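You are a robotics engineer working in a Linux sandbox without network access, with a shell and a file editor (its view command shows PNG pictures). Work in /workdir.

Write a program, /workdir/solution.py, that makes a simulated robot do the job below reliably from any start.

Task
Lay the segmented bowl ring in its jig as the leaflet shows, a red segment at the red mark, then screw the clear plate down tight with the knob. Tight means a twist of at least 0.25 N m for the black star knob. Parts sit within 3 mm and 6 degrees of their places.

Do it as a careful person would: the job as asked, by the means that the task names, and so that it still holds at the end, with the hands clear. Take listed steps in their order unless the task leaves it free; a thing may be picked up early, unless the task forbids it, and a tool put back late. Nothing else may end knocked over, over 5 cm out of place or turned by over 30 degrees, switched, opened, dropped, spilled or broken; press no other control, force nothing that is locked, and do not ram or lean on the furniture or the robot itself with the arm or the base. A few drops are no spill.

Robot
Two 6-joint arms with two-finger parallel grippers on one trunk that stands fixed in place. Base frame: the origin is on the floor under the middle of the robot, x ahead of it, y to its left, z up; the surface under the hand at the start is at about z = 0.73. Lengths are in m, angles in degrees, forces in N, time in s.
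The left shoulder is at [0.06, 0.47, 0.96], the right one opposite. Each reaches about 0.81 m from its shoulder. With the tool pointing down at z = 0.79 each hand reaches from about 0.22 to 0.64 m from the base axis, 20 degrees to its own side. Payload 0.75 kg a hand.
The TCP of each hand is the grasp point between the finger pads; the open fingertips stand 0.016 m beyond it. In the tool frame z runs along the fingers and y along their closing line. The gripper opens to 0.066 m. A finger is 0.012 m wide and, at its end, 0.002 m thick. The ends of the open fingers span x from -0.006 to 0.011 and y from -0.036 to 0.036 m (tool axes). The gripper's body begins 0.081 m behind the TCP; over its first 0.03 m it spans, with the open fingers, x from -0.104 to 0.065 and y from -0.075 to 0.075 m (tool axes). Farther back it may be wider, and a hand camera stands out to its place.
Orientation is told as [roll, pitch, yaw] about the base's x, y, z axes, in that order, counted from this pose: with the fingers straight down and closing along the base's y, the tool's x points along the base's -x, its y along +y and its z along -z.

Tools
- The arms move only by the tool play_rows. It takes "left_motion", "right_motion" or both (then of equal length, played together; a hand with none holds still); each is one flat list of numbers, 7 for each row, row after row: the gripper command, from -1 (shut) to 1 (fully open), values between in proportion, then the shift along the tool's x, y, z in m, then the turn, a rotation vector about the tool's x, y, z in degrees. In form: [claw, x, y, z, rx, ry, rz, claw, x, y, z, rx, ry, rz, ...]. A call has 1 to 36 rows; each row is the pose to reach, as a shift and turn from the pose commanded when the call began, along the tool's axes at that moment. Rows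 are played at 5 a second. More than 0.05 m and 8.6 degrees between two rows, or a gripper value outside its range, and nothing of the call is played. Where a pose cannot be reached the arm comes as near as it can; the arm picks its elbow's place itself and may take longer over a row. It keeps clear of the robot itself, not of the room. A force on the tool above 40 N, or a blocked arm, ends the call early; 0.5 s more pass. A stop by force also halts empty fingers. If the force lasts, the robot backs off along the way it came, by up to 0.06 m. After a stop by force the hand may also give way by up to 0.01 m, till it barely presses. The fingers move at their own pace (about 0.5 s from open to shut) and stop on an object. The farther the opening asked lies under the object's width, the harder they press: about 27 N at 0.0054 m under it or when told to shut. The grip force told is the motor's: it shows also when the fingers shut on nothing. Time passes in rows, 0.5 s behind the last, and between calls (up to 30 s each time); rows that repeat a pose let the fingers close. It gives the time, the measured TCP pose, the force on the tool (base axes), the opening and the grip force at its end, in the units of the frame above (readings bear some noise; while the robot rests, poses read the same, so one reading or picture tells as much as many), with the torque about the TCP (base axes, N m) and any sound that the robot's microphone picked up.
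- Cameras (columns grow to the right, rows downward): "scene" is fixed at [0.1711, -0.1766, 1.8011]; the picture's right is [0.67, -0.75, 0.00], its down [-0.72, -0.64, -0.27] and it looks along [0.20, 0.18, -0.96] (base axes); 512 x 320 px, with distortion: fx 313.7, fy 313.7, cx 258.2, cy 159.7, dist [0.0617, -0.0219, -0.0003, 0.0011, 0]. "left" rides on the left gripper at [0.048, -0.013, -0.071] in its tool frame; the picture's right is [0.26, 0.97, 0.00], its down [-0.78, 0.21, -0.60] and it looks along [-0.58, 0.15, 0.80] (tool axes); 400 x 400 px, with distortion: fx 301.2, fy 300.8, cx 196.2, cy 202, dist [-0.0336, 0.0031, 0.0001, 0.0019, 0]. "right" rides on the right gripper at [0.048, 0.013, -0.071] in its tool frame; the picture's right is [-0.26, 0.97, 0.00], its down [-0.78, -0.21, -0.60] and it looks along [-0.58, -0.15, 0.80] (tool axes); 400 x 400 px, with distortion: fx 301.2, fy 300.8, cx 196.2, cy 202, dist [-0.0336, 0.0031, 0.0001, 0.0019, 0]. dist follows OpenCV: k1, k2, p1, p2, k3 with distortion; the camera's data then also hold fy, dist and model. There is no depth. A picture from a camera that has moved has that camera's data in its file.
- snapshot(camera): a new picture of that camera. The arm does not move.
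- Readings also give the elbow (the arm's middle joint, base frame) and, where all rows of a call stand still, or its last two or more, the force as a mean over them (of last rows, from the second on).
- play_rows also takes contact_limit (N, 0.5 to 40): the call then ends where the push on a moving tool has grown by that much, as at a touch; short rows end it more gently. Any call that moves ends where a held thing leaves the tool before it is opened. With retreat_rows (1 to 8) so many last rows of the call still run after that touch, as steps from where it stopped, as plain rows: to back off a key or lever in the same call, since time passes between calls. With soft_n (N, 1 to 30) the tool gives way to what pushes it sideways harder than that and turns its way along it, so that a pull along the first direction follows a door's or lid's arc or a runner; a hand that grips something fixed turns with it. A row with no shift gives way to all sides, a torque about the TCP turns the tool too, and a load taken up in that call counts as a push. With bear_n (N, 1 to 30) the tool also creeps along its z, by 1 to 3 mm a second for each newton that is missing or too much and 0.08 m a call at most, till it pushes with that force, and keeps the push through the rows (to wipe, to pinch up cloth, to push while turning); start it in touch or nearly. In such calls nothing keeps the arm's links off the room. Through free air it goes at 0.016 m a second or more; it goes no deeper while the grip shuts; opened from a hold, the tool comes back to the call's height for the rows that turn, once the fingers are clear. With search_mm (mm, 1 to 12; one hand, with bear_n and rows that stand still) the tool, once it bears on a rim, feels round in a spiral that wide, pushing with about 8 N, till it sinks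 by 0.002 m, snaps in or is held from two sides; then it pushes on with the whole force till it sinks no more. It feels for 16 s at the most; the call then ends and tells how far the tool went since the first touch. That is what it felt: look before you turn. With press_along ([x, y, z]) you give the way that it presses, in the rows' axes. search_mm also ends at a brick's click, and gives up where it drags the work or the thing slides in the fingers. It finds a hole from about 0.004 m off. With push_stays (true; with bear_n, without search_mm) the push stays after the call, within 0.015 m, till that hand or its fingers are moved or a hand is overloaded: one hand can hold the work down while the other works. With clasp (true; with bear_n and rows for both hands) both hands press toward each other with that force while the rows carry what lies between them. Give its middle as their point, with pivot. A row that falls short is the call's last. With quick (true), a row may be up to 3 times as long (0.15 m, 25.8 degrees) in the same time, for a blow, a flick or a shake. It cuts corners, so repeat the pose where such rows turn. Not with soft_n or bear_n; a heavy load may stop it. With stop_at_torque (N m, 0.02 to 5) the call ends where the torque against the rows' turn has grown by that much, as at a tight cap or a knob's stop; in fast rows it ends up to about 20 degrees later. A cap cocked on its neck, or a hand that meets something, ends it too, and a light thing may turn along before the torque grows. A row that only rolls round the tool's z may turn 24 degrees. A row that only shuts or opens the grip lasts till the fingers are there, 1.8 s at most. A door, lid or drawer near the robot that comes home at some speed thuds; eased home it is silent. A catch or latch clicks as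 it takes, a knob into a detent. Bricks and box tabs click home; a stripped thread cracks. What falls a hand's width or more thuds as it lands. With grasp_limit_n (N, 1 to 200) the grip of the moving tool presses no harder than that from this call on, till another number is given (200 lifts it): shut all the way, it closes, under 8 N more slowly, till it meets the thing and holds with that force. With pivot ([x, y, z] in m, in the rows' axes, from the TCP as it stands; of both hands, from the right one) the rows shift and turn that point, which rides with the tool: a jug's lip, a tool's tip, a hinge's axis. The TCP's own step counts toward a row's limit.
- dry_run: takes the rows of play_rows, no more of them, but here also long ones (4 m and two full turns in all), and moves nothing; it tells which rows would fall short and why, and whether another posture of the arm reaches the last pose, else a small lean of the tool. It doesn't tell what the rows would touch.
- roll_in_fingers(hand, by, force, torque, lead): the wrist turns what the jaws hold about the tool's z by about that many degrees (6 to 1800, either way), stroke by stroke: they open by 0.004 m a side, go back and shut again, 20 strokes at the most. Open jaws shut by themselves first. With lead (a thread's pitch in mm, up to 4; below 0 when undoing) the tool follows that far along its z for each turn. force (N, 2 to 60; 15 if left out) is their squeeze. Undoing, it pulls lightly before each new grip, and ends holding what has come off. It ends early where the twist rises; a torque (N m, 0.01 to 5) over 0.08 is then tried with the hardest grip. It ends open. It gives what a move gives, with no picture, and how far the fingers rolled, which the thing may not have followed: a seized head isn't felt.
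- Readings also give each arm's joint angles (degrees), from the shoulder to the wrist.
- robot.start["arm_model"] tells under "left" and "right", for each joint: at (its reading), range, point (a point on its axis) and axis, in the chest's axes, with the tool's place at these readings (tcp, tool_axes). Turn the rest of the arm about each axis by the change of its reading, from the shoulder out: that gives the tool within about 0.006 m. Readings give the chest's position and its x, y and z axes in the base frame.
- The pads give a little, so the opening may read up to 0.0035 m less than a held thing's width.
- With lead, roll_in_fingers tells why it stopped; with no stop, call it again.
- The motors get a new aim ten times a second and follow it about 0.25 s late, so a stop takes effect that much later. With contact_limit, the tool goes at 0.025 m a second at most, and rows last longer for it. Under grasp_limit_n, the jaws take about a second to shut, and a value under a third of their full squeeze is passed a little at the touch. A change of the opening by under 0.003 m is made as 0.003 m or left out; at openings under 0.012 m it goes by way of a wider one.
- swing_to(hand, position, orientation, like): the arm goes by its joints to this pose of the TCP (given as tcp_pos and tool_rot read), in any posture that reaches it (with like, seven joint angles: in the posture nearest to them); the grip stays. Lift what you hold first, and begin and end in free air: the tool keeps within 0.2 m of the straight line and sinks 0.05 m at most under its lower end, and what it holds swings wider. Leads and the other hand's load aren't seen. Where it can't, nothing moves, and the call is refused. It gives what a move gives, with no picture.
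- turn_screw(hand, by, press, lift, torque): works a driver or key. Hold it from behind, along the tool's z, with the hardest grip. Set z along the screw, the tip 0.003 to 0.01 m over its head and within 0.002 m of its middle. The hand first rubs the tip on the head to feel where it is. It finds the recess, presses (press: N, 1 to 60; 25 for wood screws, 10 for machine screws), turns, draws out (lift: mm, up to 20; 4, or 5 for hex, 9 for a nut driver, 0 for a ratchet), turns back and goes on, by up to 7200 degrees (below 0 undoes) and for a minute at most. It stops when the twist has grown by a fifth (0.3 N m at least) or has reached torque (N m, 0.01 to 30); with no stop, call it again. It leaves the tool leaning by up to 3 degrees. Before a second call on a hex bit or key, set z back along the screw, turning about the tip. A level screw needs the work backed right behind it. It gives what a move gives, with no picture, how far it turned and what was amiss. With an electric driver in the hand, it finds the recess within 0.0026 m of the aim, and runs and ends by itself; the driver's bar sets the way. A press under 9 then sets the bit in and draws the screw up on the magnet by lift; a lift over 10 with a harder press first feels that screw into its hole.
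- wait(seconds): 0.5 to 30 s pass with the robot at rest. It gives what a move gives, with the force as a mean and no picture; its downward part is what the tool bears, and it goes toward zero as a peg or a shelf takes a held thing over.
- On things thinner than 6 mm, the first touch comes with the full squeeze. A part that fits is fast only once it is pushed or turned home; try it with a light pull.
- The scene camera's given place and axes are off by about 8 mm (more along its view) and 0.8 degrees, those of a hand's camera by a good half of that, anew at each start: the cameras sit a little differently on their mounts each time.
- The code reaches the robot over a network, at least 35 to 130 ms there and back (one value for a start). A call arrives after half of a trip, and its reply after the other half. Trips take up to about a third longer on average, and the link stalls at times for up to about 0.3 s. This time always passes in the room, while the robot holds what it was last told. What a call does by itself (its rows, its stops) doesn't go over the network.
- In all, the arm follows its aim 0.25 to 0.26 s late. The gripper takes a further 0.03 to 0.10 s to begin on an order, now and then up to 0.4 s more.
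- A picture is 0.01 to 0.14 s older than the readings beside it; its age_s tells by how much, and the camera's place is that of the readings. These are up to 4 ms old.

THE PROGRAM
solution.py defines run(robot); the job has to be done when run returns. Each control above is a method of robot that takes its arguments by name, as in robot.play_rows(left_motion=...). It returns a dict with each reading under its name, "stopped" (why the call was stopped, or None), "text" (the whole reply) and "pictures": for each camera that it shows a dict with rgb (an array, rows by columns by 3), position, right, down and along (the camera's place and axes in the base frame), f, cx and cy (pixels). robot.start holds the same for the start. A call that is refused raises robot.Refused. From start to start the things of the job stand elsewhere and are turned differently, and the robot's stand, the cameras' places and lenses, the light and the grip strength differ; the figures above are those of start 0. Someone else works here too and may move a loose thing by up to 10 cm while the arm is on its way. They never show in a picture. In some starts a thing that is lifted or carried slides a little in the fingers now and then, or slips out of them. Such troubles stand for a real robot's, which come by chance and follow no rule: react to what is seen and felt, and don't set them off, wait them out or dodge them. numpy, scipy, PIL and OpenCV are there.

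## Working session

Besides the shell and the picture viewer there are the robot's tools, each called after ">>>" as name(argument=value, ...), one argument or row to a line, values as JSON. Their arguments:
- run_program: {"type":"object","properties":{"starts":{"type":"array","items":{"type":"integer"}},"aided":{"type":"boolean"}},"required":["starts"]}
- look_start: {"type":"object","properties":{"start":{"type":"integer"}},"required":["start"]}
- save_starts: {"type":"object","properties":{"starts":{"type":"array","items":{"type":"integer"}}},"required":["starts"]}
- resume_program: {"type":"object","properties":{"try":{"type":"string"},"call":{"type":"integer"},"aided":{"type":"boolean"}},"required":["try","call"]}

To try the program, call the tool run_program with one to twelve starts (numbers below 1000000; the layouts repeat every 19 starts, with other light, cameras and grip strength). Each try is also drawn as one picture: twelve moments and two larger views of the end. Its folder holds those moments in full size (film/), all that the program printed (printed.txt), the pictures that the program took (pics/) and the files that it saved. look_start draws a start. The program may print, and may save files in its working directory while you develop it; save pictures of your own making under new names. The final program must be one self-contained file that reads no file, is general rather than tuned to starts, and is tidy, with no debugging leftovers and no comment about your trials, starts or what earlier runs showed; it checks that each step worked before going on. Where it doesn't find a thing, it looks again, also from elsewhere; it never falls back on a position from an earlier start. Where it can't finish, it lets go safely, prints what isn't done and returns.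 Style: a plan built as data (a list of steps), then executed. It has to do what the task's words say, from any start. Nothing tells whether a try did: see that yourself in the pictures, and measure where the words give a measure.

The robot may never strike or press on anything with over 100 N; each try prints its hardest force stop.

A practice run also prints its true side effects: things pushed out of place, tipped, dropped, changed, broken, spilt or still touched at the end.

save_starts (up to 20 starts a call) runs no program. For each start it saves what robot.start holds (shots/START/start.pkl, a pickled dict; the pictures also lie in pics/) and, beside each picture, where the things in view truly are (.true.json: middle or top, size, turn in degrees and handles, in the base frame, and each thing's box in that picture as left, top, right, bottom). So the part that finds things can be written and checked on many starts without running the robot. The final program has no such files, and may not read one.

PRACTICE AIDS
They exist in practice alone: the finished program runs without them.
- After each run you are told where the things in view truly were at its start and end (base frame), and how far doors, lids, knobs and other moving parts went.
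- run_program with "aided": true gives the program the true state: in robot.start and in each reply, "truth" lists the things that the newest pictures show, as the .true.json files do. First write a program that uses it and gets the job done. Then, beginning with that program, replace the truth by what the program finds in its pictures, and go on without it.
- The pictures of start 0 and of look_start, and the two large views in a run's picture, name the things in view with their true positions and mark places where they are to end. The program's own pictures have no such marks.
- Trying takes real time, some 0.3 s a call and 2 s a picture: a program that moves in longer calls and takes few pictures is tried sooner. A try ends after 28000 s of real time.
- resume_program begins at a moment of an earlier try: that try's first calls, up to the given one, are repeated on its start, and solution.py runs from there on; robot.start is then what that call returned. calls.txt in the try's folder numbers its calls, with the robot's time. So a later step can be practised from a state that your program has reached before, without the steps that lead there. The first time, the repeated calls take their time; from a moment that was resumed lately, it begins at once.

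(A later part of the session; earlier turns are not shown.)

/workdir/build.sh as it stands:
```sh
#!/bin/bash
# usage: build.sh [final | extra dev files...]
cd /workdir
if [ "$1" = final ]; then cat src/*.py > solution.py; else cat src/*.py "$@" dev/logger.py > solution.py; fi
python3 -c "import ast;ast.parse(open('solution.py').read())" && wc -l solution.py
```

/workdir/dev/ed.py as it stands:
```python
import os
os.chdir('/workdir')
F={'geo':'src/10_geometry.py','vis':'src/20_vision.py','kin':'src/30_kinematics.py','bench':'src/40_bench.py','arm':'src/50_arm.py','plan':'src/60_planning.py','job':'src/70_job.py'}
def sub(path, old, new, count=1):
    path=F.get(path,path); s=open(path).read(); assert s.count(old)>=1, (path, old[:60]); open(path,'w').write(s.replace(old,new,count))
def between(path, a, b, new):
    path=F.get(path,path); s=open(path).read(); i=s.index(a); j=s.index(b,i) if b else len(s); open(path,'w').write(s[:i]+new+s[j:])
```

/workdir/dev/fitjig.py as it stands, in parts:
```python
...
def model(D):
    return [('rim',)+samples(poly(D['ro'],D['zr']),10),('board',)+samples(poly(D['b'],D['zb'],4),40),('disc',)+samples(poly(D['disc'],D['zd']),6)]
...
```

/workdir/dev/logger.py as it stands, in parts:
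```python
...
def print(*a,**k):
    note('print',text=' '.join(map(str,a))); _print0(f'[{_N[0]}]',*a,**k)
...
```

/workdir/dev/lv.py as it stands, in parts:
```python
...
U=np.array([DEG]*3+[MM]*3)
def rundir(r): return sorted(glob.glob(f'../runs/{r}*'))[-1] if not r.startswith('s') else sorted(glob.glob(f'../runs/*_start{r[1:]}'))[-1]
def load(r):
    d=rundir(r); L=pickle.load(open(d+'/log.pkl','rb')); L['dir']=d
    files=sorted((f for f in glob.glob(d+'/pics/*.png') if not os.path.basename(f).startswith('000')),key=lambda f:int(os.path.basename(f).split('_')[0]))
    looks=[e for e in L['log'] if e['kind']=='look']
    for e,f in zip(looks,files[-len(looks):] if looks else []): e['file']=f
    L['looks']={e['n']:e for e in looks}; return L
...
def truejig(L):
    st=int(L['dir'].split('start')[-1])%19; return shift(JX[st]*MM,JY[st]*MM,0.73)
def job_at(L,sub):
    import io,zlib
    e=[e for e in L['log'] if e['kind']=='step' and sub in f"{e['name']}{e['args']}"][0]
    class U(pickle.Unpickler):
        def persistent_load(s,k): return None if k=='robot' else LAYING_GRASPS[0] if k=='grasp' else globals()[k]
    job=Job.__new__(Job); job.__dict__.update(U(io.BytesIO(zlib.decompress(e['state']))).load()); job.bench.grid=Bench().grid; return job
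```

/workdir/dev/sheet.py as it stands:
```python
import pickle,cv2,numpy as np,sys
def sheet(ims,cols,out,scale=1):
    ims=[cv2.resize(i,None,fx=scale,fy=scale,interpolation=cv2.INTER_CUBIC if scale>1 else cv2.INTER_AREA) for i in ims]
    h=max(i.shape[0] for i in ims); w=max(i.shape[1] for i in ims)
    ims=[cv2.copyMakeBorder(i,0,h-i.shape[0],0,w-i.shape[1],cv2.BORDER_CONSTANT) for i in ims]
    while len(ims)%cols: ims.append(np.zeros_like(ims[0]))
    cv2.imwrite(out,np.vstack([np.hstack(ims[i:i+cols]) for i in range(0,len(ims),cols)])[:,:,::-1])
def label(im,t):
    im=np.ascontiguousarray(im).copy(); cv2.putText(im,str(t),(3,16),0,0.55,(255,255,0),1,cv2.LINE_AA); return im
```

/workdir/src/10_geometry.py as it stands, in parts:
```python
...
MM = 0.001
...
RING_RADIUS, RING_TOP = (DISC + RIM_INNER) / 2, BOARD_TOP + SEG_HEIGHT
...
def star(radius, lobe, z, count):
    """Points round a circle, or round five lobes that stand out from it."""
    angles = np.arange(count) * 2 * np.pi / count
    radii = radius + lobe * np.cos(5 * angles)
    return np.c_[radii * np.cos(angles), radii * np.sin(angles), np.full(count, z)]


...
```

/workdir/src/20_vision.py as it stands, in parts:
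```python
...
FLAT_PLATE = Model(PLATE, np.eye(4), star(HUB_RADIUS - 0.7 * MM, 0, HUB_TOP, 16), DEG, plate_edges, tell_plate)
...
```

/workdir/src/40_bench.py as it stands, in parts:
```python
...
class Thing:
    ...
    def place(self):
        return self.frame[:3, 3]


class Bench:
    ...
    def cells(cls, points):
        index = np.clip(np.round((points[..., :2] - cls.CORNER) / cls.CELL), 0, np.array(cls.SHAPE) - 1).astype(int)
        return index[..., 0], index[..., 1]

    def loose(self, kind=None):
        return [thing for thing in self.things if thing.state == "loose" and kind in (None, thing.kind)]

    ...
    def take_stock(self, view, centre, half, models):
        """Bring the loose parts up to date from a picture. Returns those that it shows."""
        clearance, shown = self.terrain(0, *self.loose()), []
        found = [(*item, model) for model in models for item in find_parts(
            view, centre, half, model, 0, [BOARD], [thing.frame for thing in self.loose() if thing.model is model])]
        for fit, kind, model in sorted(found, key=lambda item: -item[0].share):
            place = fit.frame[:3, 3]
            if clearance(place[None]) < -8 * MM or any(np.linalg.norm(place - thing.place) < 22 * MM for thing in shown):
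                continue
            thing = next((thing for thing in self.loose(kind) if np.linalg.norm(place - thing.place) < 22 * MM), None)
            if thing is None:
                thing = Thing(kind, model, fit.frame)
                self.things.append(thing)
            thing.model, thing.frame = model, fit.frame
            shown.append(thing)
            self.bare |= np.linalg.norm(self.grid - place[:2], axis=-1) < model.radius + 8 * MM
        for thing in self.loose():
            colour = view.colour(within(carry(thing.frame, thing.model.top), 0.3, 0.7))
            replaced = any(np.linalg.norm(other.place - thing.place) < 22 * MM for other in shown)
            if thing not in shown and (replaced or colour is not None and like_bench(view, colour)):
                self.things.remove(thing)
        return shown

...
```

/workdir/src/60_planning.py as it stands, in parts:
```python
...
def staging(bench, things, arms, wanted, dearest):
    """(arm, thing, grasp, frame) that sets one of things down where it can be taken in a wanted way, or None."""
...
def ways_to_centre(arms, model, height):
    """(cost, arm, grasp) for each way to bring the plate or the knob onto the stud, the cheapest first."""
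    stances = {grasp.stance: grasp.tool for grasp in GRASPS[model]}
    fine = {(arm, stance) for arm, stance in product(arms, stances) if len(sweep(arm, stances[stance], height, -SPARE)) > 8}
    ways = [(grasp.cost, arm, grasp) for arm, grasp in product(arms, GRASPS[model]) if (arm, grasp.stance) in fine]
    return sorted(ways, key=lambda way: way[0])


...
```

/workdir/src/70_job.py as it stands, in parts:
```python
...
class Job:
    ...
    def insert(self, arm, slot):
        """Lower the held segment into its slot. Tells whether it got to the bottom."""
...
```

View /workdir/dev/a.png

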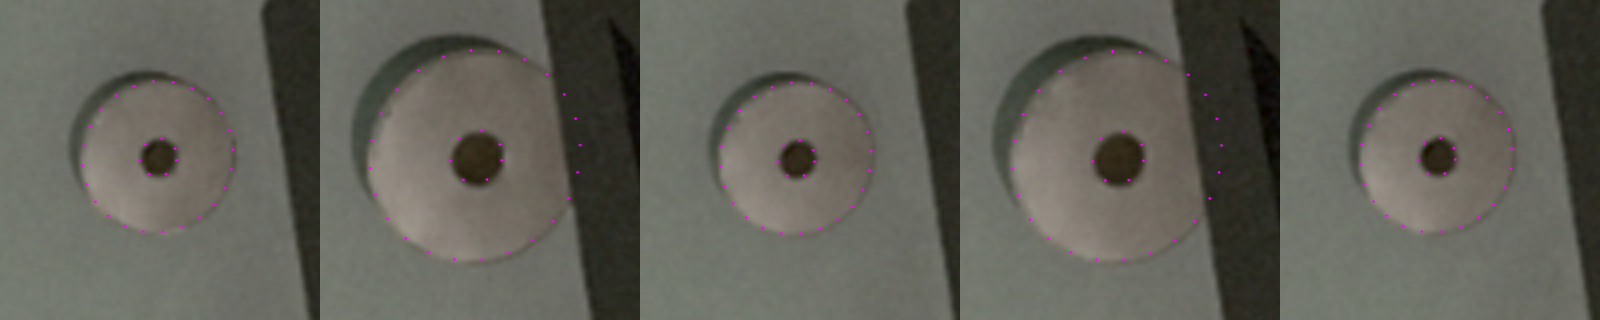

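```bash
cd /workdir && python3 - <<'E'
import sys; sys.path.insert(0,'dev')
from ed import *
sub('bench','''            if clearance(place[None]) < -8 * MM or any(np.linalg.norm(place - thing.place) < 22 * MM for thing in shown):
''','''            on_bench = (clearance(place[None]) > -8 * MM
                        or self.bare[self.cells(place + star(model.radius + 10 * MM, 0, 0, 24))].mean() > 0.45)
            if not on_bench or any(np.linalg.norm(place - thing.place) < 22 * MM for thing in shown):
''')
E
python3 dev/lv.py 024_start23 336 366 | cut -c1-150 | sed 's/<attempt<run *//' | grep -v " fit "; cd dev; python3 - <<'E'
from lv import *
L=load('024_start23'); J=truejig(L)
for n,e in L['looks'].items():
    t=[t for t in e['truth'] if 'knob' in t['name']]
    if t and 325<n<366: print(n,(np.array(t[0]['centre'])-J[:3,3])/MM,t[0]['tilt'],t[0]['yaw'])
for r in ('024_start25','024_start28','024_start22'):
    import time; t0=time.time()
    job=job_at(load(r),'lay_plate'); b=job.bench; w=ways_to_centre(job.arms,FLAT_PLATE,RING_TOP); th=b.loose('plate')
    for d in (0.7,3.1,np.inf):
        p=staging(b,th,job.arms,w,w[0][0]+d); print(r,d,p and (p[0].side,round(p[2].cost,1),p[3][:3,3]/MM),round(time.time()-t0,1))
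E
```

```text
336 r LOOK look_at<inspect<search<fetch open 55.0
337 r travel<pick<fetch<start_knob           at [  90.9 -227.4   53.4] miss [-0.1  0.2 -0.1 -0.2 -1.  -2.3] 
338 r LOOK pick<fetch<start_knob<attempt open 66.0
339 r glide<pick<fetch<start_knob            at [  90.8 -227.3   38.6] miss [ 0.1  0.   0.1 -0.6 -0.6 -0.3] 
340 r glide<pick<fetch<start_knob            at [  91.  -227.1   26.3] miss [ 0.   0.1  0.2 -0.4 -0.4 -1.6] 
341 r glide<pick<fetch<start_knob            at [  91.2 -227.1    8.2] miss [ 0.1 -0.2  0.1 -0.2 -0.4 -0.6] 
343 r rise<pick<fetch<start_knob             at [  90.9 -228.6   35.2] miss [-0.5  0.5  0.1 -1.9 -2.4 -5.3] exc
343 PRINT Trying again: the right arm stopped: stopped in row 6 (right hand): the held thing left the tool; the commanded pose is now the measured one
345 r rise<recoverat [  87.8 -229.6   69. ] miss [-0.3  0.9  0.  -3.  -1.1 -6.3] 
345 PRINT LOST knob
347 CALL swing_to None
348 r travel<look_at<recover<attempt         at [ 14.  -18.1 141. ] miss [-0.8  0.2  0.2 -0.6 -2.  -7. ] 
349 r LOOK look_at<recoveropen 65.5
350 r travel<look_at<inspect<search          at [-116.4 -115.   195.6] miss [-0.1  0.3 -0.2  0.1  0.1 -1.9] 
351 r LOOK look_at<inspect<search<fetch open 65.5
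353 r travel<park<look_at<inspect            at [-188.1 -425.8  245.5] miss [ 0.2 -0.7 -0.1  0.5 -0.1  2.2] 
354 l travel<look_at<inspect<search          at [-146.   106.5  205.1] miss [-0.3  0.5  0.1  0.  -1.1 -0.6] 
355 l LOOK look_at<inspect<search<fetch open 56.4
356 l travel<park<look_at<inspect            at [-186.   512.2  244.8] miss [-0.   0.4  0.1  0.4 -0.3 -1.4] 
357 r travel<look_at<inspect<search          at [-134.9 -317.5  198.4] miss [ 0.2 -0.6  0.1  0.7  0.2  0.9] 
358 r LOOK look_at<inspect<search<fetch open 65.5
359 r travel<pick<fetch<start_knob           at [  91.9 -224.5   52.9] miss [-0.1  0.1  0.1  0.7 -0.4 -2.7] 
360 r LOOK pick<fetch<start_knob<attempt open 65.5
361 r glide<pick<fetch<start_knob            at [  91.7 -224.7   38.2] miss [-0.   0.1  0.1 -0.9 -0.3 -0.8] 
362 r glide<pick<fetch<start_knob            at [  92.9 -224.4   26.7] miss [ 0.  -0.1  0.1  0.3  0.  -1.2] 
363 r glide<pick<fetch<start_knob            at [  92.9 -224.4    9. ] miss [-0.  -0.1  0.1  0.3  0.   0.1] 
365 r rise<pick<fetch<start_knob             at [  93.4 -224.3   36.5] miss [-0.2  0.4  0.1 -0.5 -0.6 -4.4] 
366 r LOOK pick<fetch<start_knob<attempt open 37.7
330 [  93. -226.   12.] 0 175.0
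333 [  93. -226.   12.] 0 175.0
336 [  93. -226.   12.] 0 175.0
338 [  93. -226.   12.] 0 175.0
349 [  94. -224.   12.] 0 179.0
351 [  94. -224.   12.] 0 179.0
355 [  94. -224.   12.] 0 179.0
358 [  94. -224.   12.] 0 179.0
360 [  94. -224.   12.] 0 179.0
024_start25 0.7 None 2.7
024_start25 3.1 ('left', np.float64(0.5), array([-124.,  204.,    0.])) 4.2
024_start25 inf ('left', np.float64(0.5), array([-76., 204.,   0.])) 5.6
024_start28 0.7 ('left', np.float64(0.1), array([-76., 204.,   0.])) 1.1
024_start28 3.1 ('left', np.float64(0.1), array([ -4., 204.,   0.])) 2.0
024_start28 inf ('left', np.float64(0.1), array([ 44., 204.,   0.])) 2.9
024_start22 0.7 ('left', np.float64(0.0), array([ 51.5, 235.1,   0. ])) 1.0
024_start22 3.1 ('left', np.float64(0.0), array([ 51.5, 235.1,   0. ])) 1.8
024_start22 inf ('left', np.float64(0.0), array([ 51.5, 235.1,   0. ])) 2.7
```

```bash
cd /workdir && ./build.sh
```

```text
1642 solution.py
```

>>> run_program(
  starts=[19,20,22,25,28,30,31,32,33,34],
  aided=true,
)

```text
start 19: the program ran to its end; ended at 1166 s after 558 calls; force stops 0; side effects: none; picture: runs/025_start19/film.png
truly, at the start (base frame, m): red segment middle [0.413, 0.228, 0.741], turned -36.0 degrees; pale segment middle [0.433, -0.177, 0.741], turned 179.0 degrees; dark segment middle [0.324, 0.092, 0.741], turned 24.0 degrees; pale segment middle [0.441, -0.25, 0.741], turned -165.0 degrees; red segment middle [0.431, -0.435, 0.741], turned -10.0 degrees; pale segment middle [0.364, 0.332, 0.741], turned -176.0 degrees; dark segment middle [0.312, -0.184, 0.741], turned -118.0 degrees; pale segment middle [0.326, 0.237, 0.741], turned -116.0 degrees; red segment middle [0.394, -0.32, 0.741], turned -87.0 degrees;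 pale segment middle [0.484, 0.345, 0.741], turned 110.0 degrees; dark segment middle [0.512, -0.364, 0.741], turned 144.0 degrees; pale segment middle [0.336, 0.017, 0.741], turned 8.0 degrees; clear press plate middle [0.532, 0.201, 0.742], turned -93.0 degrees; black star knob middle [0.55, -0.235, 0.742], turned -43.0 degrees; timber offcut middle [0.7, 0.105, 1.282], turned -91.0 degrees; dark wooden button middle [0.365, 0.53, 0.749], turned -90.0 degrees
truly, at the end (base frame, m): red segment middle [0.496, 0.004, 0.756], turned 151.0 degrees; pale segment middle [0.464, -0.112, 0.756], turned 0.0 degrees; dark segment middle [0.434, 0.004, 0.756], turned -150.0 degrees; pale segment middle [0.519, -0.081, 0.756], turned 60.0 degrees; red segment middle [0.403, -0.049, 0.756], turned -90.0 degrees; pale segment middle [0.411, -0.018, 0.756], turned -120.0 degrees; dark segment middle [0.527, -0.05, 0.756], turned 90.0 degrees; pale segment middle [0.465, 0.012, 0.756], turned -180.0 degrees; red segment middle [0.496, -0.103, 0.756], turned 30.0 degrees; pale segment middle [0.411, -0.08, 0.756], turned -60.0 degrees; dark segment middle [0.433, -0.103, 0.756], turned -30.0 degrees; pale segment middle [0.518, -0.019, 0.756], turned 120.0 degrees; clear press plate middle [0.465, -0.049, 0.779], turned -32.0 degrees; black star knob middle [0.465, -0.051, 0.803], turned -30.0 degrees; dark wooden button middle [0.365, 0.53, 0.749], turned -90.0 degrees; brass cap nut middle [0.365, 0.575, 0.758], turned -90.0 degrees
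[555] twist 0.52 at 154 [-1.58  0.71 63.83] 61.0 0.0372
calls 558 t 1166.1 cpu 32

start 20: the program ran to its end; ended at 1111 s after 527 calls; force stops 0; side effects: none; picture: runs/025_start20/film.png
truly, at the start (base frame, m): red segment middle [0.38, 0.241, 0.741], turned -134.0 degrees; pale segment middle [0.404, -0.244, 0.741], turned 80.0 degrees; dark segment middle [0.285, -0.012, 0.741], turned 150.0 degrees; pale segment middle [0.328, -0.231, 0.741], turned 175.0 degrees; red segment middle [0.406, -0.348, 0.741], turned 41.0 degrees; pale segment middle [0.291, 0.358, 0.741], turned 16.0 degrees; dark segment middle [0.252, -0.256, 0.741], turned -157.0 degrees; pale segment middle [0.25, 0.157, 0.741], turned -5.0 degrees; red segment middle [0.256, -0.413, 0.741], turned 157.0 degrees; pale segment middle [0.313, 0.238, 0.741], turned -138.0 degrees; dark segment middle [0.303, -0.331, 0.741], turned -88.0 degrees; pale segment middle [0.297, 0.092, 0.741], turned -165.0 degrees; clear press plate middle [0.549, 0.249, 0.742], turned 108.0 degrees; black star knob middle [0.468, -0.263, 0.742], turned 63.0 degrees; ring leaflet middle [0.634, -0.082, 0.863], turned -90.0 degrees; timber offcut middle [0.65, 0.19, 1.28], turned -94.0 degrees
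truly, at the end (base frame, m): red segment middle [0.447, 0.003, 0.756], turned 149.0 degrees; pale segment middle [0.469, -0.081, 0.756], turned 60.0 degrees; dark segment middle [0.477, -0.05, 0.756], turned 90.0 degrees; pale segment middle [0.415, -0.112, 0.756], turned 0.0 degrees; red segment middle [0.353, -0.049, 0.756], turned -90.0 degrees; pale segment middle [0.416, 0.012, 0.756], turned 180.0 degrees; dark segment middle [0.386, 0.004, 0.756], turned -150.0 degrees; pale segment middle [0.469, -0.019, 0.756], turned 119.0 degrees; red segment middle [0.447, -0.103, 0.756], turned 30.0 degrees; pale segment middle [0.362, -0.018, 0.756], turned -120.0 degrees; dark segment middle [0.384, -0.104, 0.756], turned -30.0 degrees; pale segment middle [0.361, -0.08, 0.756], turned -60.0 degrees; clear press plate middle [0.416, -0.051, 0.779], turned 167.0 degrees; black star knob middle [0.415, -0.051, 0.803], turned 36.0 degrees; dark wooden button middle [0.315, 0.53, 0.749], turned -90.0 degrees; brass cap nut middle [0.315, 0.575, 0.758], turned -90.0 degrees
[294] Trying again: the plate part was not where it had been
[524] twist 0.48 at 22 [ 0.33 -1.4  55.62] 61.0 0.0367
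calls 527 t 1111.2 cpu 26

start 22: the program ran to its end; ended at 1379 s after 635 calls; force stops 0; side effects: none; picture: runs/025_start22/film.png
truly, at the start (base frame, m): red segment middle [0.451, 0.214, 0.741], turned 14.0 degrees; pale segment middle [0.367, -0.035, 0.741], turned -81.0 degrees; dark segment middle [0.435, 0.151, 0.741], turned -108.0 degrees; pale segment middle [0.343, -0.211, 0.741], turned 35.0 degrees; red segment middle [0.424, -0.293, 0.741], turned -10.0 degrees; pale segment middle [0.472, 0.395, 0.741], turned -52.0 degrees; dark segment middle [0.338, -0.151, 0.741], turned 24.0 degrees; pale segment middle [0.44, 0.314, 0.741], turned 109.0 degrees; red segment middle [0.319, -0.338, 0.741], turned 137.0 degrees; pale segment middle [0.625, 0.354, 0.741], turned -110.0 degrees; dark segment middle [0.517, -0.242, 0.741], turned 138.0 degrees; pale segment middle [0.344, 0.054, 0.741], turned 66.0 degrees; clear press plate middle [0.567, 0.237, 0.742], turned -90.0 degrees; black star knob middle [0.416, -0.209, 0.742], turned 105.0 degrees; dark wooden button middle [0.415, 0.58, 0.749], turned -90.0 degrees; ring leaflet middle [0.741, -0.103, 0.863], turned -100.0 degrees
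truly, at the end (base frame, m): red segment middle [0.547, 0.053, 0.756], turned 150.0 degrees; pale segment middle [0.568, -0.032, 0.756], turned 60.0 degrees; dark segment middle [0.577, -0.001, 0.756], turned 90.0 degrees; pale segment middle [0.515, -0.063, 0.756], turned 0.0 degrees; red segment middle [0.453, 0.001, 0.756], turned -90.0 degrees; pale segment middle [0.462, 0.031, 0.756], turned -120.0 degrees; dark segment middle [0.485, -0.054, 0.756], turned -30.0 degrees; pale segment middle [0.516, 0.062, 0.756], turned 180.0 degrees; red segment middle [0.546, -0.054, 0.756], turned 30.0 degrees; pale segment middle [0.462, -0.032, 0.756], turned -60.0 degrees; dark segment middle [0.485, 0.054, 0.756], turned -150.0 degrees; pale segment middle [0.569, 0.03, 0.756], turned 120.0 degrees; clear press plate middle [0.515, -0.001, 0.779], turned -26.0 degrees; black star knob middle [0.514, 0.0, 0.803], turned -80.0 degrees; dark wooden button middle [0.415, 0.58, 0.749], turned -90.0 degrees; brass cap nut middle [0.415, 0.625, 0.758], turned -90.0 degrees
[632] twist 0.51 at 55 [-1.15  0.48 63.09] 61.0 0.0375
calls 635 t 1379.2 cpu 35

start 25: the program ran to its end; ended at 1381 s after 667 calls; force stops 0; side effects: none; picture: runs/025_start25/film.png
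truly, at the start (base frame, m): red segment middle [0.462, 0.092, 0.741], turned -91.0 degrees; pale segment middle [0.467, -0.222, 0.741], turned 71.0 degrees; dark segment middle [0.335, -0.12, 0.741], turned -143.0 degrees; pale segment middle [0.384, -0.315, 0.741], turned -143.0 degrees; red segment middle [0.572, -0.477, 0.741], turned -153.0 degrees; pale segment middle [0.412, 0.169, 0.741], turned 23.0 degrees; dark segment middle [0.337, -0.241, 0.741], turned -10.0 degrees; pale segment middle [0.338, 0.136, 0.741], turned 45.0 degrees; red segment middle [0.415, -0.441, 0.741], turned -97.0 degrees; pale segment middle [0.449, 0.255, 0.741], turned -102.0 degrees; dark segment middle [0.359, -0.405, 0.741], turned -153.0 degrees; pale segment middle [0.406, 0.061, 0.741], turned -42.0 degrees; clear press plate middle [0.599, 0.173, 0.742], turned -143.0 degrees; black star knob middle [0.537, -0.271, 0.742], turned 91.0 degrees; hardwood dowel middle [0.75, -0.253, 1.272], turned -90.0 degrees; hardwood dowel middle [0.755, -0.177, 1.274], turned -90.0 degrees
truly, at the end (base frame, m): red segment middle [0.546, -0.046, 0.756], turned 150.0 degrees; pale segment middle [0.515, -0.038, 0.756], turned 180.0 degrees; dark segment middle [0.484, -0.154, 0.756], turned -31.0 degrees; pale segment middle [0.568, -0.068, 0.756], turned 120.0 degrees; red segment middle [0.453, -0.098, 0.756], turned -91.0 degrees; pale segment middle [0.462, -0.068, 0.756], turned -121.0 degrees; dark segment middle [0.577, -0.099, 0.756], turned 91.0 degrees; pale segment middle [0.569, -0.13, 0.756], turned 61.0 degrees; red segment middle [0.547, -0.153, 0.756], turned 31.0 degrees; pale segment middle [0.461, -0.13, 0.756], turned -60.0 degrees; dark segment middle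 [0.485, -0.046, 0.756], turned -151.0 degrees; pale segment middle [0.514, -0.162, 0.756], turned 0.0 degrees; clear press plate middle [0.515, -0.099, 0.779], turned 157.0 degrees; black star knob middle [0.516, -0.1, 0.803], turned 97.0 degrees; dark wooden button middle [0.415, 0.48, 0.749], turned -90.0 degrees; brass cap nut middle [0.415, 0.525, 0.758], turned -90.0 degrees
[386] Trying again: the pale segment does not go into its slot
[664] twist 0.45 at 53 [ 0.38  1.11 56.26] 61.0 0.0372
calls 667 t 1380.8 cpu 36

start 28: the program ran to its end; ended at 1188 s after 574 calls; force stops 0; side effects: none; picture: runs/025_start28/film.png
truly, at the start (base frame, m): red segment middle [0.365, 0.115, 0.741], turned 153.0 degrees; pale segment middle [0.312, -0.185, 0.741], turned -22.0 degrees; dark segment middle [0.311, -0.061, 0.741], turned 13.0 degrees; pale segment middle [0.374, -0.321, 0.741], turned -108.0 degrees; red segment middle [0.377, -0.507, 0.741], turned -53.0 degrees; pale segment middle [0.276, 0.124, 0.741], turned 17.0 degrees; dark segment middle [0.296, -0.33, 0.741], turned 97.0 degrees; pale segment middle [0.377, -0.005, 0.741], turned -1.0 degrees; red segment middle [0.478, -0.461, 0.741], turned 88.0 degrees; pale segment middle [0.374, 0.285, 0.741], turned 121.0 degrees; dark segment middle [0.424, -0.276, 0.741], turned -81.0 degrees; pale segment middle [0.355, 0.049, 0.741], turned -83.0 degrees; clear press plate middle [0.537, 0.1, 0.742], turned -90.0 degrees; black star knob middle [0.569, -0.346, 0.742], turned -99.0 degrees; ring leaflet middle [0.73, -0.072, 0.863], turned -90.0 degrees; brass cap nut middle [0.365, 0.475, 0.758], turned -90.0 degrees
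truly, at the end (base frame, m): red segment middle [0.496, -0.096, 0.756], turned 150.0 degrees; pale segment middle [0.518, -0.119, 0.756], turned 120.0 degrees; dark segment middle [0.527, -0.149, 0.756], turned 90.0 degrees; pale segment middle [0.518, -0.181, 0.756], turned 60.0 degrees; red segment middle [0.495, -0.203, 0.756], turned 30.0 degrees; pale segment middle [0.412, -0.118, 0.756], turned -120.0 degrees; dark segment middle [0.434, -0.204, 0.756], turned -30.0 degrees; pale segment middle [0.466, -0.088, 0.756], turned 180.0 degrees; red segment middle [0.403, -0.15, 0.756], turned -90.0 degrees; pale segment middle [0.412, -0.181, 0.756], turned -60.0 degrees; dark segment middle [0.435, -0.096, 0.756], turned -150.0 degrees; pale segment middle [0.465, -0.212, 0.756], turned 0.0 degrees; clear press plate middle [0.466, -0.15, 0.779], turned 94.0 degrees; black star knob middle [0.464, -0.15, 0.803], turned -97.0 degrees; brass cap nut middle [0.365, 0.475, 0.758], turned -90.0 degrees; brass ferrule middle [0.365, 0.522, 0.757], turned -90.0 degrees
[61] Trying again: the red part was not where it had been
[571] twist 0.52 at 10 [ 0.47 -0.52 63.95] 61.0 0.0384
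calls 574 t 1188.3 cpu 28

start 30: the program ran to its end; ended at 969 s after 409 calls; force stops 0; side effects: none; picture: runs/025_start30/film.png
truly, at the start (base frame, m): red segment middle [0.409, 0.172, 0.741], turned 132.0 degrees; pale segment middle [0.355, -0.105, 0.741], turned 151.0 degrees; dark segment middle [0.361, 0.037, 0.741], turned 100.0 degrees; pale segment middle [0.415, -0.316, 0.741], turned -2.0 degrees; red segment middle [0.41, -0.37, 0.741], turned 18.0 degrees; pale segment middle [0.474, 0.308, 0.741], turned -11.0 degrees; dark segment middle [0.45, -0.183, 0.741], turned -115.0 degrees; pale segment middle [0.414, 0.243, 0.741], turned 129.0 degrees; red segment middle [0.525, -0.395, 0.741], turned 9.0 degrees; pale segment middle [0.373, 0.303, 0.741], turned 93.0 degrees; dark segment middle [0.384, -0.249, 0.741], turned -8.0 degrees; pale segment middle [0.575, 0.148, 0.741], turned -18.0 degrees; clear press plate middle [0.621, 0.281, 0.742], turned 20.0 degrees; black star knob middle [0.574, -0.179, 0.742], turned -33.0 degrees
truly, at the end (base frame, m): red segment middle [0.546, 0.004, 0.756], turned 150.0 degrees; pale segment middle [0.569, -0.018, 0.756], turned 120.0 degrees; dark segment middle [0.577, -0.049, 0.756], turned 91.0 degrees; pale segment middle [0.569, -0.08, 0.756], turned 61.0 degrees; red segment middle [0.453, -0.049, 0.756], turned -91.0 degrees; pale segment middle [0.461, -0.08, 0.756], turned -60.0 degrees; dark segment middle [0.484, -0.104, 0.756], turned -30.0 degrees; pale segment middle [0.516, 0.012, 0.756], turned 180.0 degrees; red segment middle [0.547, -0.103, 0.756], turned 31.0 degrees; pale segment middle [0.515, -0.112, 0.756], turned 0.0 degrees; dark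 segment middle [0.485, 0.004, 0.756], turned -151.0 degrees; pale segment middle [0.462, -0.018, 0.756], turned -121.0 degrees; clear press plate middle [0.621, 0.281, 0.742], turned 20.0 degrees; black star knob middle [0.574, -0.179, 0.742], turned -33.0 degrees; dark wooden button middle [0.415, 0.53, 0.749], turned -90.0 degrees; brass cap nut middle [0.415, 0.575, 0.758], turned -90.0 degrees
[380] Trying again: the pale segment does not go into its slot
[407] Trying again: no plate part can be grasped
[408] Trying again: no plate part can be grasped
[408] Trying again: no plate part can be grasped
[408] Trying again: no plate part can be grasped
[408] Trying again: no plate part can be grasped
[408] Trying again: no plate part can be grasped
[408] Gave up (too many tries failed). Not done: lay the plate on the ring; start the knob on the stud; screw the knob down tight
calls 409 t 968.9 cpu 128

start 31: the program ran to its end; ended at 1222 s after 581 calls; force stops 0; side effects: none; picture: runs/025_start31/film.png
truly, at the start (base frame, m): red segment middle [0.291, 0.152, 0.741], turned 19.0 degrees; pale segment middle [0.27, -0.269, 0.741], turned 107.0 degrees; pale segment middle [0.334, -0.242, 0.741], turned 0.0 degrees; red segment middle [0.443, -0.497, 0.741], turned 81.0 degrees; pale segment middle [0.278, 0.22, 0.741], turned -65.0 degrees; dark segment middle [0.293, -0.336, 0.741], turned 59.0 degrees; pale segment middle [0.252, -0.029, 0.741], turned 10.0 degrees; red segment middle [0.27, -0.429, 0.741], turned 170.0 degrees; pale segment middle [0.379, 0.185, 0.741], turned 13.0 degrees; dark segment middle [0.371, -0.365, 0.741], turned 92.0 degrees; pale segment middle [0.295, 0.047, 0.741], turned -45.0 degrees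; clear press plate middle [0.535, 0.145, 0.742], turned -106.0 degrees; black star knob middle [0.408, -0.232, 0.742], turned 81.0 degrees; ring leaflet middle [0.651, -0.225, 0.863], turned -86.0 degrees
truly, at the end (base frame, m): pale segment middle [0.416, -0.038, 0.756], turned -180.0 degrees; dark segment middle [0.385, -0.046, 0.756], turned -150.0 degrees; pale segment middle [0.469, -0.069, 0.756], turned 120.0 degrees; pale segment middle [0.361, -0.13, 0.756], turned -60.0 degrees; red segment middle [0.353, -0.099, 0.756], turned -90.0 degrees; pale segment middle [0.362, -0.068, 0.756], turned -120.0 degrees; dark segment middle [0.384, -0.153, 0.756], turned -30.0 degrees; clear press plate middle [0.415, -0.1, 0.779], turned 71.0 degrees; black star knob middle [0.414, -0.101, 0.803], turned -38.0 degrees; dark wooden button middle [0.315, 0.48, 0.749], turned -90.0 degrees; brass cap nut middle [0.315, 0.525, 0.758], turned -90.0 degrees; brass ferrule middle [0.315, 0.572, 0.757], turned -90.0 degrees; fittings block middle [0.315, 0.55, 0.74], turned -90.0 degrees; pale cross head middle [0.465, 0.495, 0.753], turned -12.0 degrees; dark tapered head middle [0.495, 0.6, 0.767], turned -90.0 degrees
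[70] Trying again: the red part was not where it had been
[578] twist 0.47 at 22 [ 0.11 -0.91 63.12] 61.0 0.0375
calls 581 t 1222.1 cpu 37

start 32: the program ran to its end; ended at 1314 s after 640 calls; force stops 0; side effects: none; picture: runs/025_start32/film.png
truly, at the start (base frame, m): red segment middle [0.403, 0.222, 0.741], turned -87.0 degrees; pale segment middle [0.517, -0.125, 0.741], turned -165.0 degrees; dark segment middle [0.359, 0.073, 0.741], turned 51.0 degrees; pale segment middle [0.337, -0.202, 0.741], turned 76.0 degrees; red segment middle [0.424, -0.296, 0.741], turned -148.0 degrees; pale segment middle [0.419, 0.439, 0.741], turned -155.0 degrees; dark segment middle [0.336, -0.127, 0.741], turned -12.0 degrees; pale segment middle [0.348, 0.23, 0.741], turned 56.0 degrees; red segment middle [0.425, -0.358, 0.741], turned -67.0 degrees; pale segment middle [0.434, 0.321, 0.741], turned 94.0 degrees; dark segment middle [0.54, -0.297, 0.741], turned -140.0 degrees; pale segment middle [0.435, 0.157, 0.741], turned 139.0 degrees; clear press plate middle [0.61, 0.294, 0.742], turned -109.0 degrees; black star knob middle [0.553, -0.199, 0.742], turned -110.0 degrees; ring leaflet middle [0.725, -0.069, 0.863], turned -94.0 degrees
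truly, at the end (base frame, m): red segment middle [0.453, 0.002, 0.756], turned -90.0 degrees; pale segment middle [0.461, -0.03, 0.756], turned -60.0 degrees; dark segment middle [0.577, 0.0, 0.756], turned 90.0 degrees; pale segment middle [0.569, -0.031, 0.756], turned 60.0 degrees; red segment middle [0.547, -0.054, 0.756], turned 30.0 degrees; pale segment middle [0.462, 0.032, 0.756], turned -120.0 degrees; dark segment middle [0.484, -0.054, 0.756], turned -31.0 degrees; pale segment middle [0.569, 0.031, 0.756], turned 120.0 degrees; red segment middle [0.546, 0.054, 0.756], turned 150.0 degrees; pale segment middle [0.516, 0.062, 0.756], turned 180.0 degrees; dark segment middle [0.485, 0.054, 0.756], turned -150.0 degrees; pale segment middle [0.515, -0.063, 0.756], turned 0.0 degrees; clear press plate middle [0.515, 0.001, 0.779], turned -42.0 degrees; black star knob middle [0.515, -0.001, 0.803], turned 23.0 degrees; dark wooden button middle [0.415, 0.58, 0.749], turned -90.0 degrees; fittings block middle [0.415, 0.65, 0.74], turned -90.0 degrees
[372] Trying again: the knob part lies otherwise than it seemed
[637] twist 0.53 at 40 [-2.43  0.91 61.47] 61.0 0.0374
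calls 640 t 1313.7 cpu 29

start 33: the program ran to its end; ended at 1240 s after 581 calls; force stops 0; side effects: none; picture: runs/025_start33/film.png
truly, at the start (base frame, m): red segment middle [0.438, 0.252, 0.741], turned -129.0 degrees; pale segment middle [0.382, -0.034, 0.741], turned 12.0 degrees; dark segment middle [0.418, 0.16, 0.741], turned 160.0 degrees; pale segment middle [0.46, -0.152, 0.741], turned -81.0 degrees; red segment middle [0.518, -0.335, 0.741], turned -45.0 degrees; pale segment middle [0.4, 0.448, 0.741], turned 167.0 degrees; dark segment middle [0.36, -0.193, 0.741], turned 78.0 degrees; pale segment middle [0.408, 0.343, 0.741], turned 108.0 degrees; red segment middle [0.428, -0.319, 0.741], turned -73.0 degrees; pale segment middle [0.484, 0.342, 0.741], turned 96.0 degrees; dark segment middle [0.412, -0.264, 0.741], turned 173.0 degrees; pale segment middle [0.342, 0.051, 0.741], turned -84.0 degrees; clear press plate middle [0.564, 0.194, 0.742], turned 4.0 degrees; black star knob middle [0.534, -0.186, 0.742], turned -72.0 degrees; brass cap nut middle [0.415, 0.625, 0.758], turned -90.0 degrees
truly, at the end (base frame, m): red segment middle [0.546, 0.054, 0.756], turned 150.0 degrees; pale segment middle [0.569, -0.031, 0.756], turned 60.0 degrees; dark segment middle [0.485, 0.054, 0.756], turned -150.0 degrees; pale segment middle [0.515, -0.062, 0.756], turned 0.0 degrees; red segment middle [0.453, 0.001, 0.756], turned -90.0 degrees; pale segment middle [0.462, 0.032, 0.756], turned -120.0 degrees; dark segment middle [0.577, 0.001, 0.756], turned 90.0 degrees; pale segment middle [0.516, 0.062, 0.756], turned -180.0 degrees; red segment middle [0.547, -0.054, 0.756], turned 30.0 degrees;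 pale segment middle [0.462, -0.031, 0.756], turned -60.0 degrees; dark segment middle [0.484, -0.054, 0.756], turned -30.0 degrees; pale segment middle [0.569, 0.031, 0.756], turned 120.0 degrees; clear press plate middle [0.515, 0.001, 0.779], turned 71.0 degrees; black star knob middle [0.515, -0.001, 0.803], turned 8.0 degrees; dark wooden button middle [0.415, 0.58, 0.749], turned -90.0 degrees; brass cap nut middle [0.415, 0.625, 0.758], turned -90.0 degrees
[578] twist 0.48 at 42 [-0.43  0.65 63.84] 61.0 0.037
calls 581 t 1240.1 cpu 28

start 34: the program ran to its end; ended at 1223 s after 588 calls; force stops 0; side effects: none; picture: runs/025_start34/film.png
truly, at the start (base frame, m): red segment middle [0.398, 0.043, 0.741], turned -61.0 degrees; pale segment middle [0.564, -0.289, 0.741], turned 149.0 degrees; dark segment middle [0.366, -0.154, 0.741], turned -89.0 degrees; pale segment middle [0.386, -0.364, 0.741], turned 178.0 degrees; red segment middle [0.53, -0.525, 0.741], turned -25.0 degrees; pale segment middle [0.358, 0.177, 0.741], turned -85.0 degrees; dark segment middle [0.37, -0.222, 0.741], turned 170.0 degrees; pale segment middle [0.376, 0.123, 0.741], turned 1.0 degrees; red segment middle [0.383, -0.488, 0.741], turned 165.0 degrees; pale segment middle [0.531, 0.229, 0.741], turned -75.0 degrees; dark segment middle [0.485, -0.414, 0.741], turned 58.0 degrees; pale segment middle [0.459, 0.005, 0.741], turned 99.0 degrees; clear press plate middle [0.58, 0.091, 0.742], turned -81.0 degrees; black star knob middle [0.464, -0.283, 0.742], turned 13.0 degrees; dark wooden button middle [0.415, 0.43, 0.749], turned -90.0 degrees
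truly, at the end (base frame, m): red segment middle [0.546, -0.096, 0.756], turned 150.0 degrees; pale segment middle [0.568, -0.181, 0.756], turned 60.0 degrees; dark segment middle [0.577, -0.15, 0.756], turned 90.0 degrees; pale segment middle [0.568, -0.12, 0.756], turned 120.0 degrees; red segment middle [0.546, -0.204, 0.756], turned 30.0 degrees; pale segment middle [0.462, -0.118, 0.756], turned -120.0 degrees; dark segment middle [0.483, -0.203, 0.756], turned -30.0 degrees; pale segment middle [0.516, -0.088, 0.756], turned -180.0 degrees; red segment middle [0.453, -0.149, 0.756], turned -90.0 degrees; pale segment middle [0.461, -0.18, 0.756], turned -60.0 degrees; dark segment middle [0.484, -0.096, 0.756], turned -150.0 degrees; pale segment middle [0.515, -0.212, 0.756], turned 0.0 degrees; clear press plate middle [0.514, -0.15, 0.779], turned 148.0 degrees; black star knob middle [0.514, -0.15, 0.803], turned -126.0 degrees; brass cap nut middle [0.415, 0.475, 0.758], turned -90.0 degrees; dark wooden button middle [0.415, 0.43, 0.749], turned -90.0 degrees
[223] Trying again: the pale part was not where it had been
[585] twist 0.51 at 32 [-1.1   0.03 55.95] 61.0 0.0371
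calls 588 t 1223.4 cpu 31
```

```bash
cd /workdir/dev && cat > t16.py <<'E'
# insertion stats: per insert: slot arm tilt, residuals
from lv import *
import re
tot=wig=0
for d in sorted(sum((glob.glob(f'../runs/{r}*') for r in sys.argv[1:]),[])):
    L=load(os.path.basename(d)); o=[]; cur=None
    for e in L['log']:
        if e['kind']!='print': continue
        t=e['text']; v=re.findall(r'-?\d+\.\d*',t[t.find('['):])
        if t.startswith('slot'): w=t.split(); cur=f"{e['n']}:s{w[1]}{w[2][0]}t{w[4]} {float(v[2]):.1f}"; o.append([cur]); tot+=1
        elif 'wiggled' in t: o[-1].append(f"{float(v[2]):.1f}")
        elif t.startswith(('in ','over')): o.append([t.split()[0]+'('+' '.join('%.1f'%float(x) for x in v[-3:])+')','']) 
        elif t.startswith('plate '): o.append(['plate z'+v[-1],''])
    wig+=sum(len(x)>1 and x[1]!='' for x in o)
    print(d[-7:],' | '.join('>'.join(y for y in x if y) for x in o if len(x)>1))
print(tot,wig)
E
python3 t16.py 025
```

```text
start19 over(-0.7 -0.1 1.9) | in(-0.3 0.4 -2.8) | plate z36.57 | over(-0.2 0.2 4.0) | in(-0.9 -0.4 0.2)
start20 283:s1rt0 5.1>5.1>0.5 | over(-1.2 0.6 2.1) | in(-1.1 0.6 -3.4) | plate z37.57 | over(-0.8 -0.6 3.4) | in(-0.3 1.1 -1.3)
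start22 189:s7lt0 4.1>3.4>-0.1 | over(-0.6 1.3 1.7) | in(-1.2 -0.2 -3.6) | plate z36.44 | over(0.2 0.8 4.4) | in(-0.1 -0.3 -2.2)
start25 205:s7rt14 3.5>-0.3 | 282:s3rt0 5.5>5.6>3.9 | 365:s1rt0 7.1>7.2>7.2 | 374:s1rt0 7.7>7.8>7.1 | 383:s1rt0 6.6>6.9>6.5 | over(-0.1 -0.1 1.9) | in(0.2 0.8 -1.9) | plate z37.51 | over(0.2 0.8 4.0) | in(-0.4 0.7 -1.2)
start28 over(-0.7 -1.0 2.9) | in(0.8 0.4 -2.1) | plate z37.61 | over(-0.1 -0.7 2.0) | in(-0.0 -0.3 0.4)
start30 201:s7lt0 4.7>5.1>1.5 | 247:s9lt0 4.0>1.7 | 283:s3rt0 3.1>2.7 | 359:s1rt0 6.4>6.2>6.0 | 368:s1rt0 7.6>7.3>7.4 | 377:s1rt0 6.2>6.2>6.5
start31 over(0.5 0.3 4.4) | in(0.3 0.9 -3.0) | plate z37.6 | over(0.0 -0.1 5.0) | in(0.7 0.5 0.2)
start32 164:s2rt0 2.9>3.3>-0.2 | over(-0.8 1.0 2.0) | in(-0.1 -0.0 -2.4) | plate z36.67 | over(-1.3 -0.7 -0.3) | in(-0.3 -0.7 -2.0)
start33 249:s3rt0 3.6>0.3 | over(-0.5 0.9 2.4) | in(-0.2 0.5 -1.8) | plate z36.57 | over(-0.3 0.2 1.0) | in(-0.4 0.1 -2.1)
start34 103:s8rt0 4.1>4.0>0.3 | 123:s6rt0 4.3>0.3 | 330:s1rt0 3.6>3.8>0.5 | over(0.9 0.3 6.7) | in(-0.1 -0.1 -2.0) | plate z37.45 | over(-0.1 -0.3 4.5) | in(-0.1 0.8 -1.0)
127 18
```

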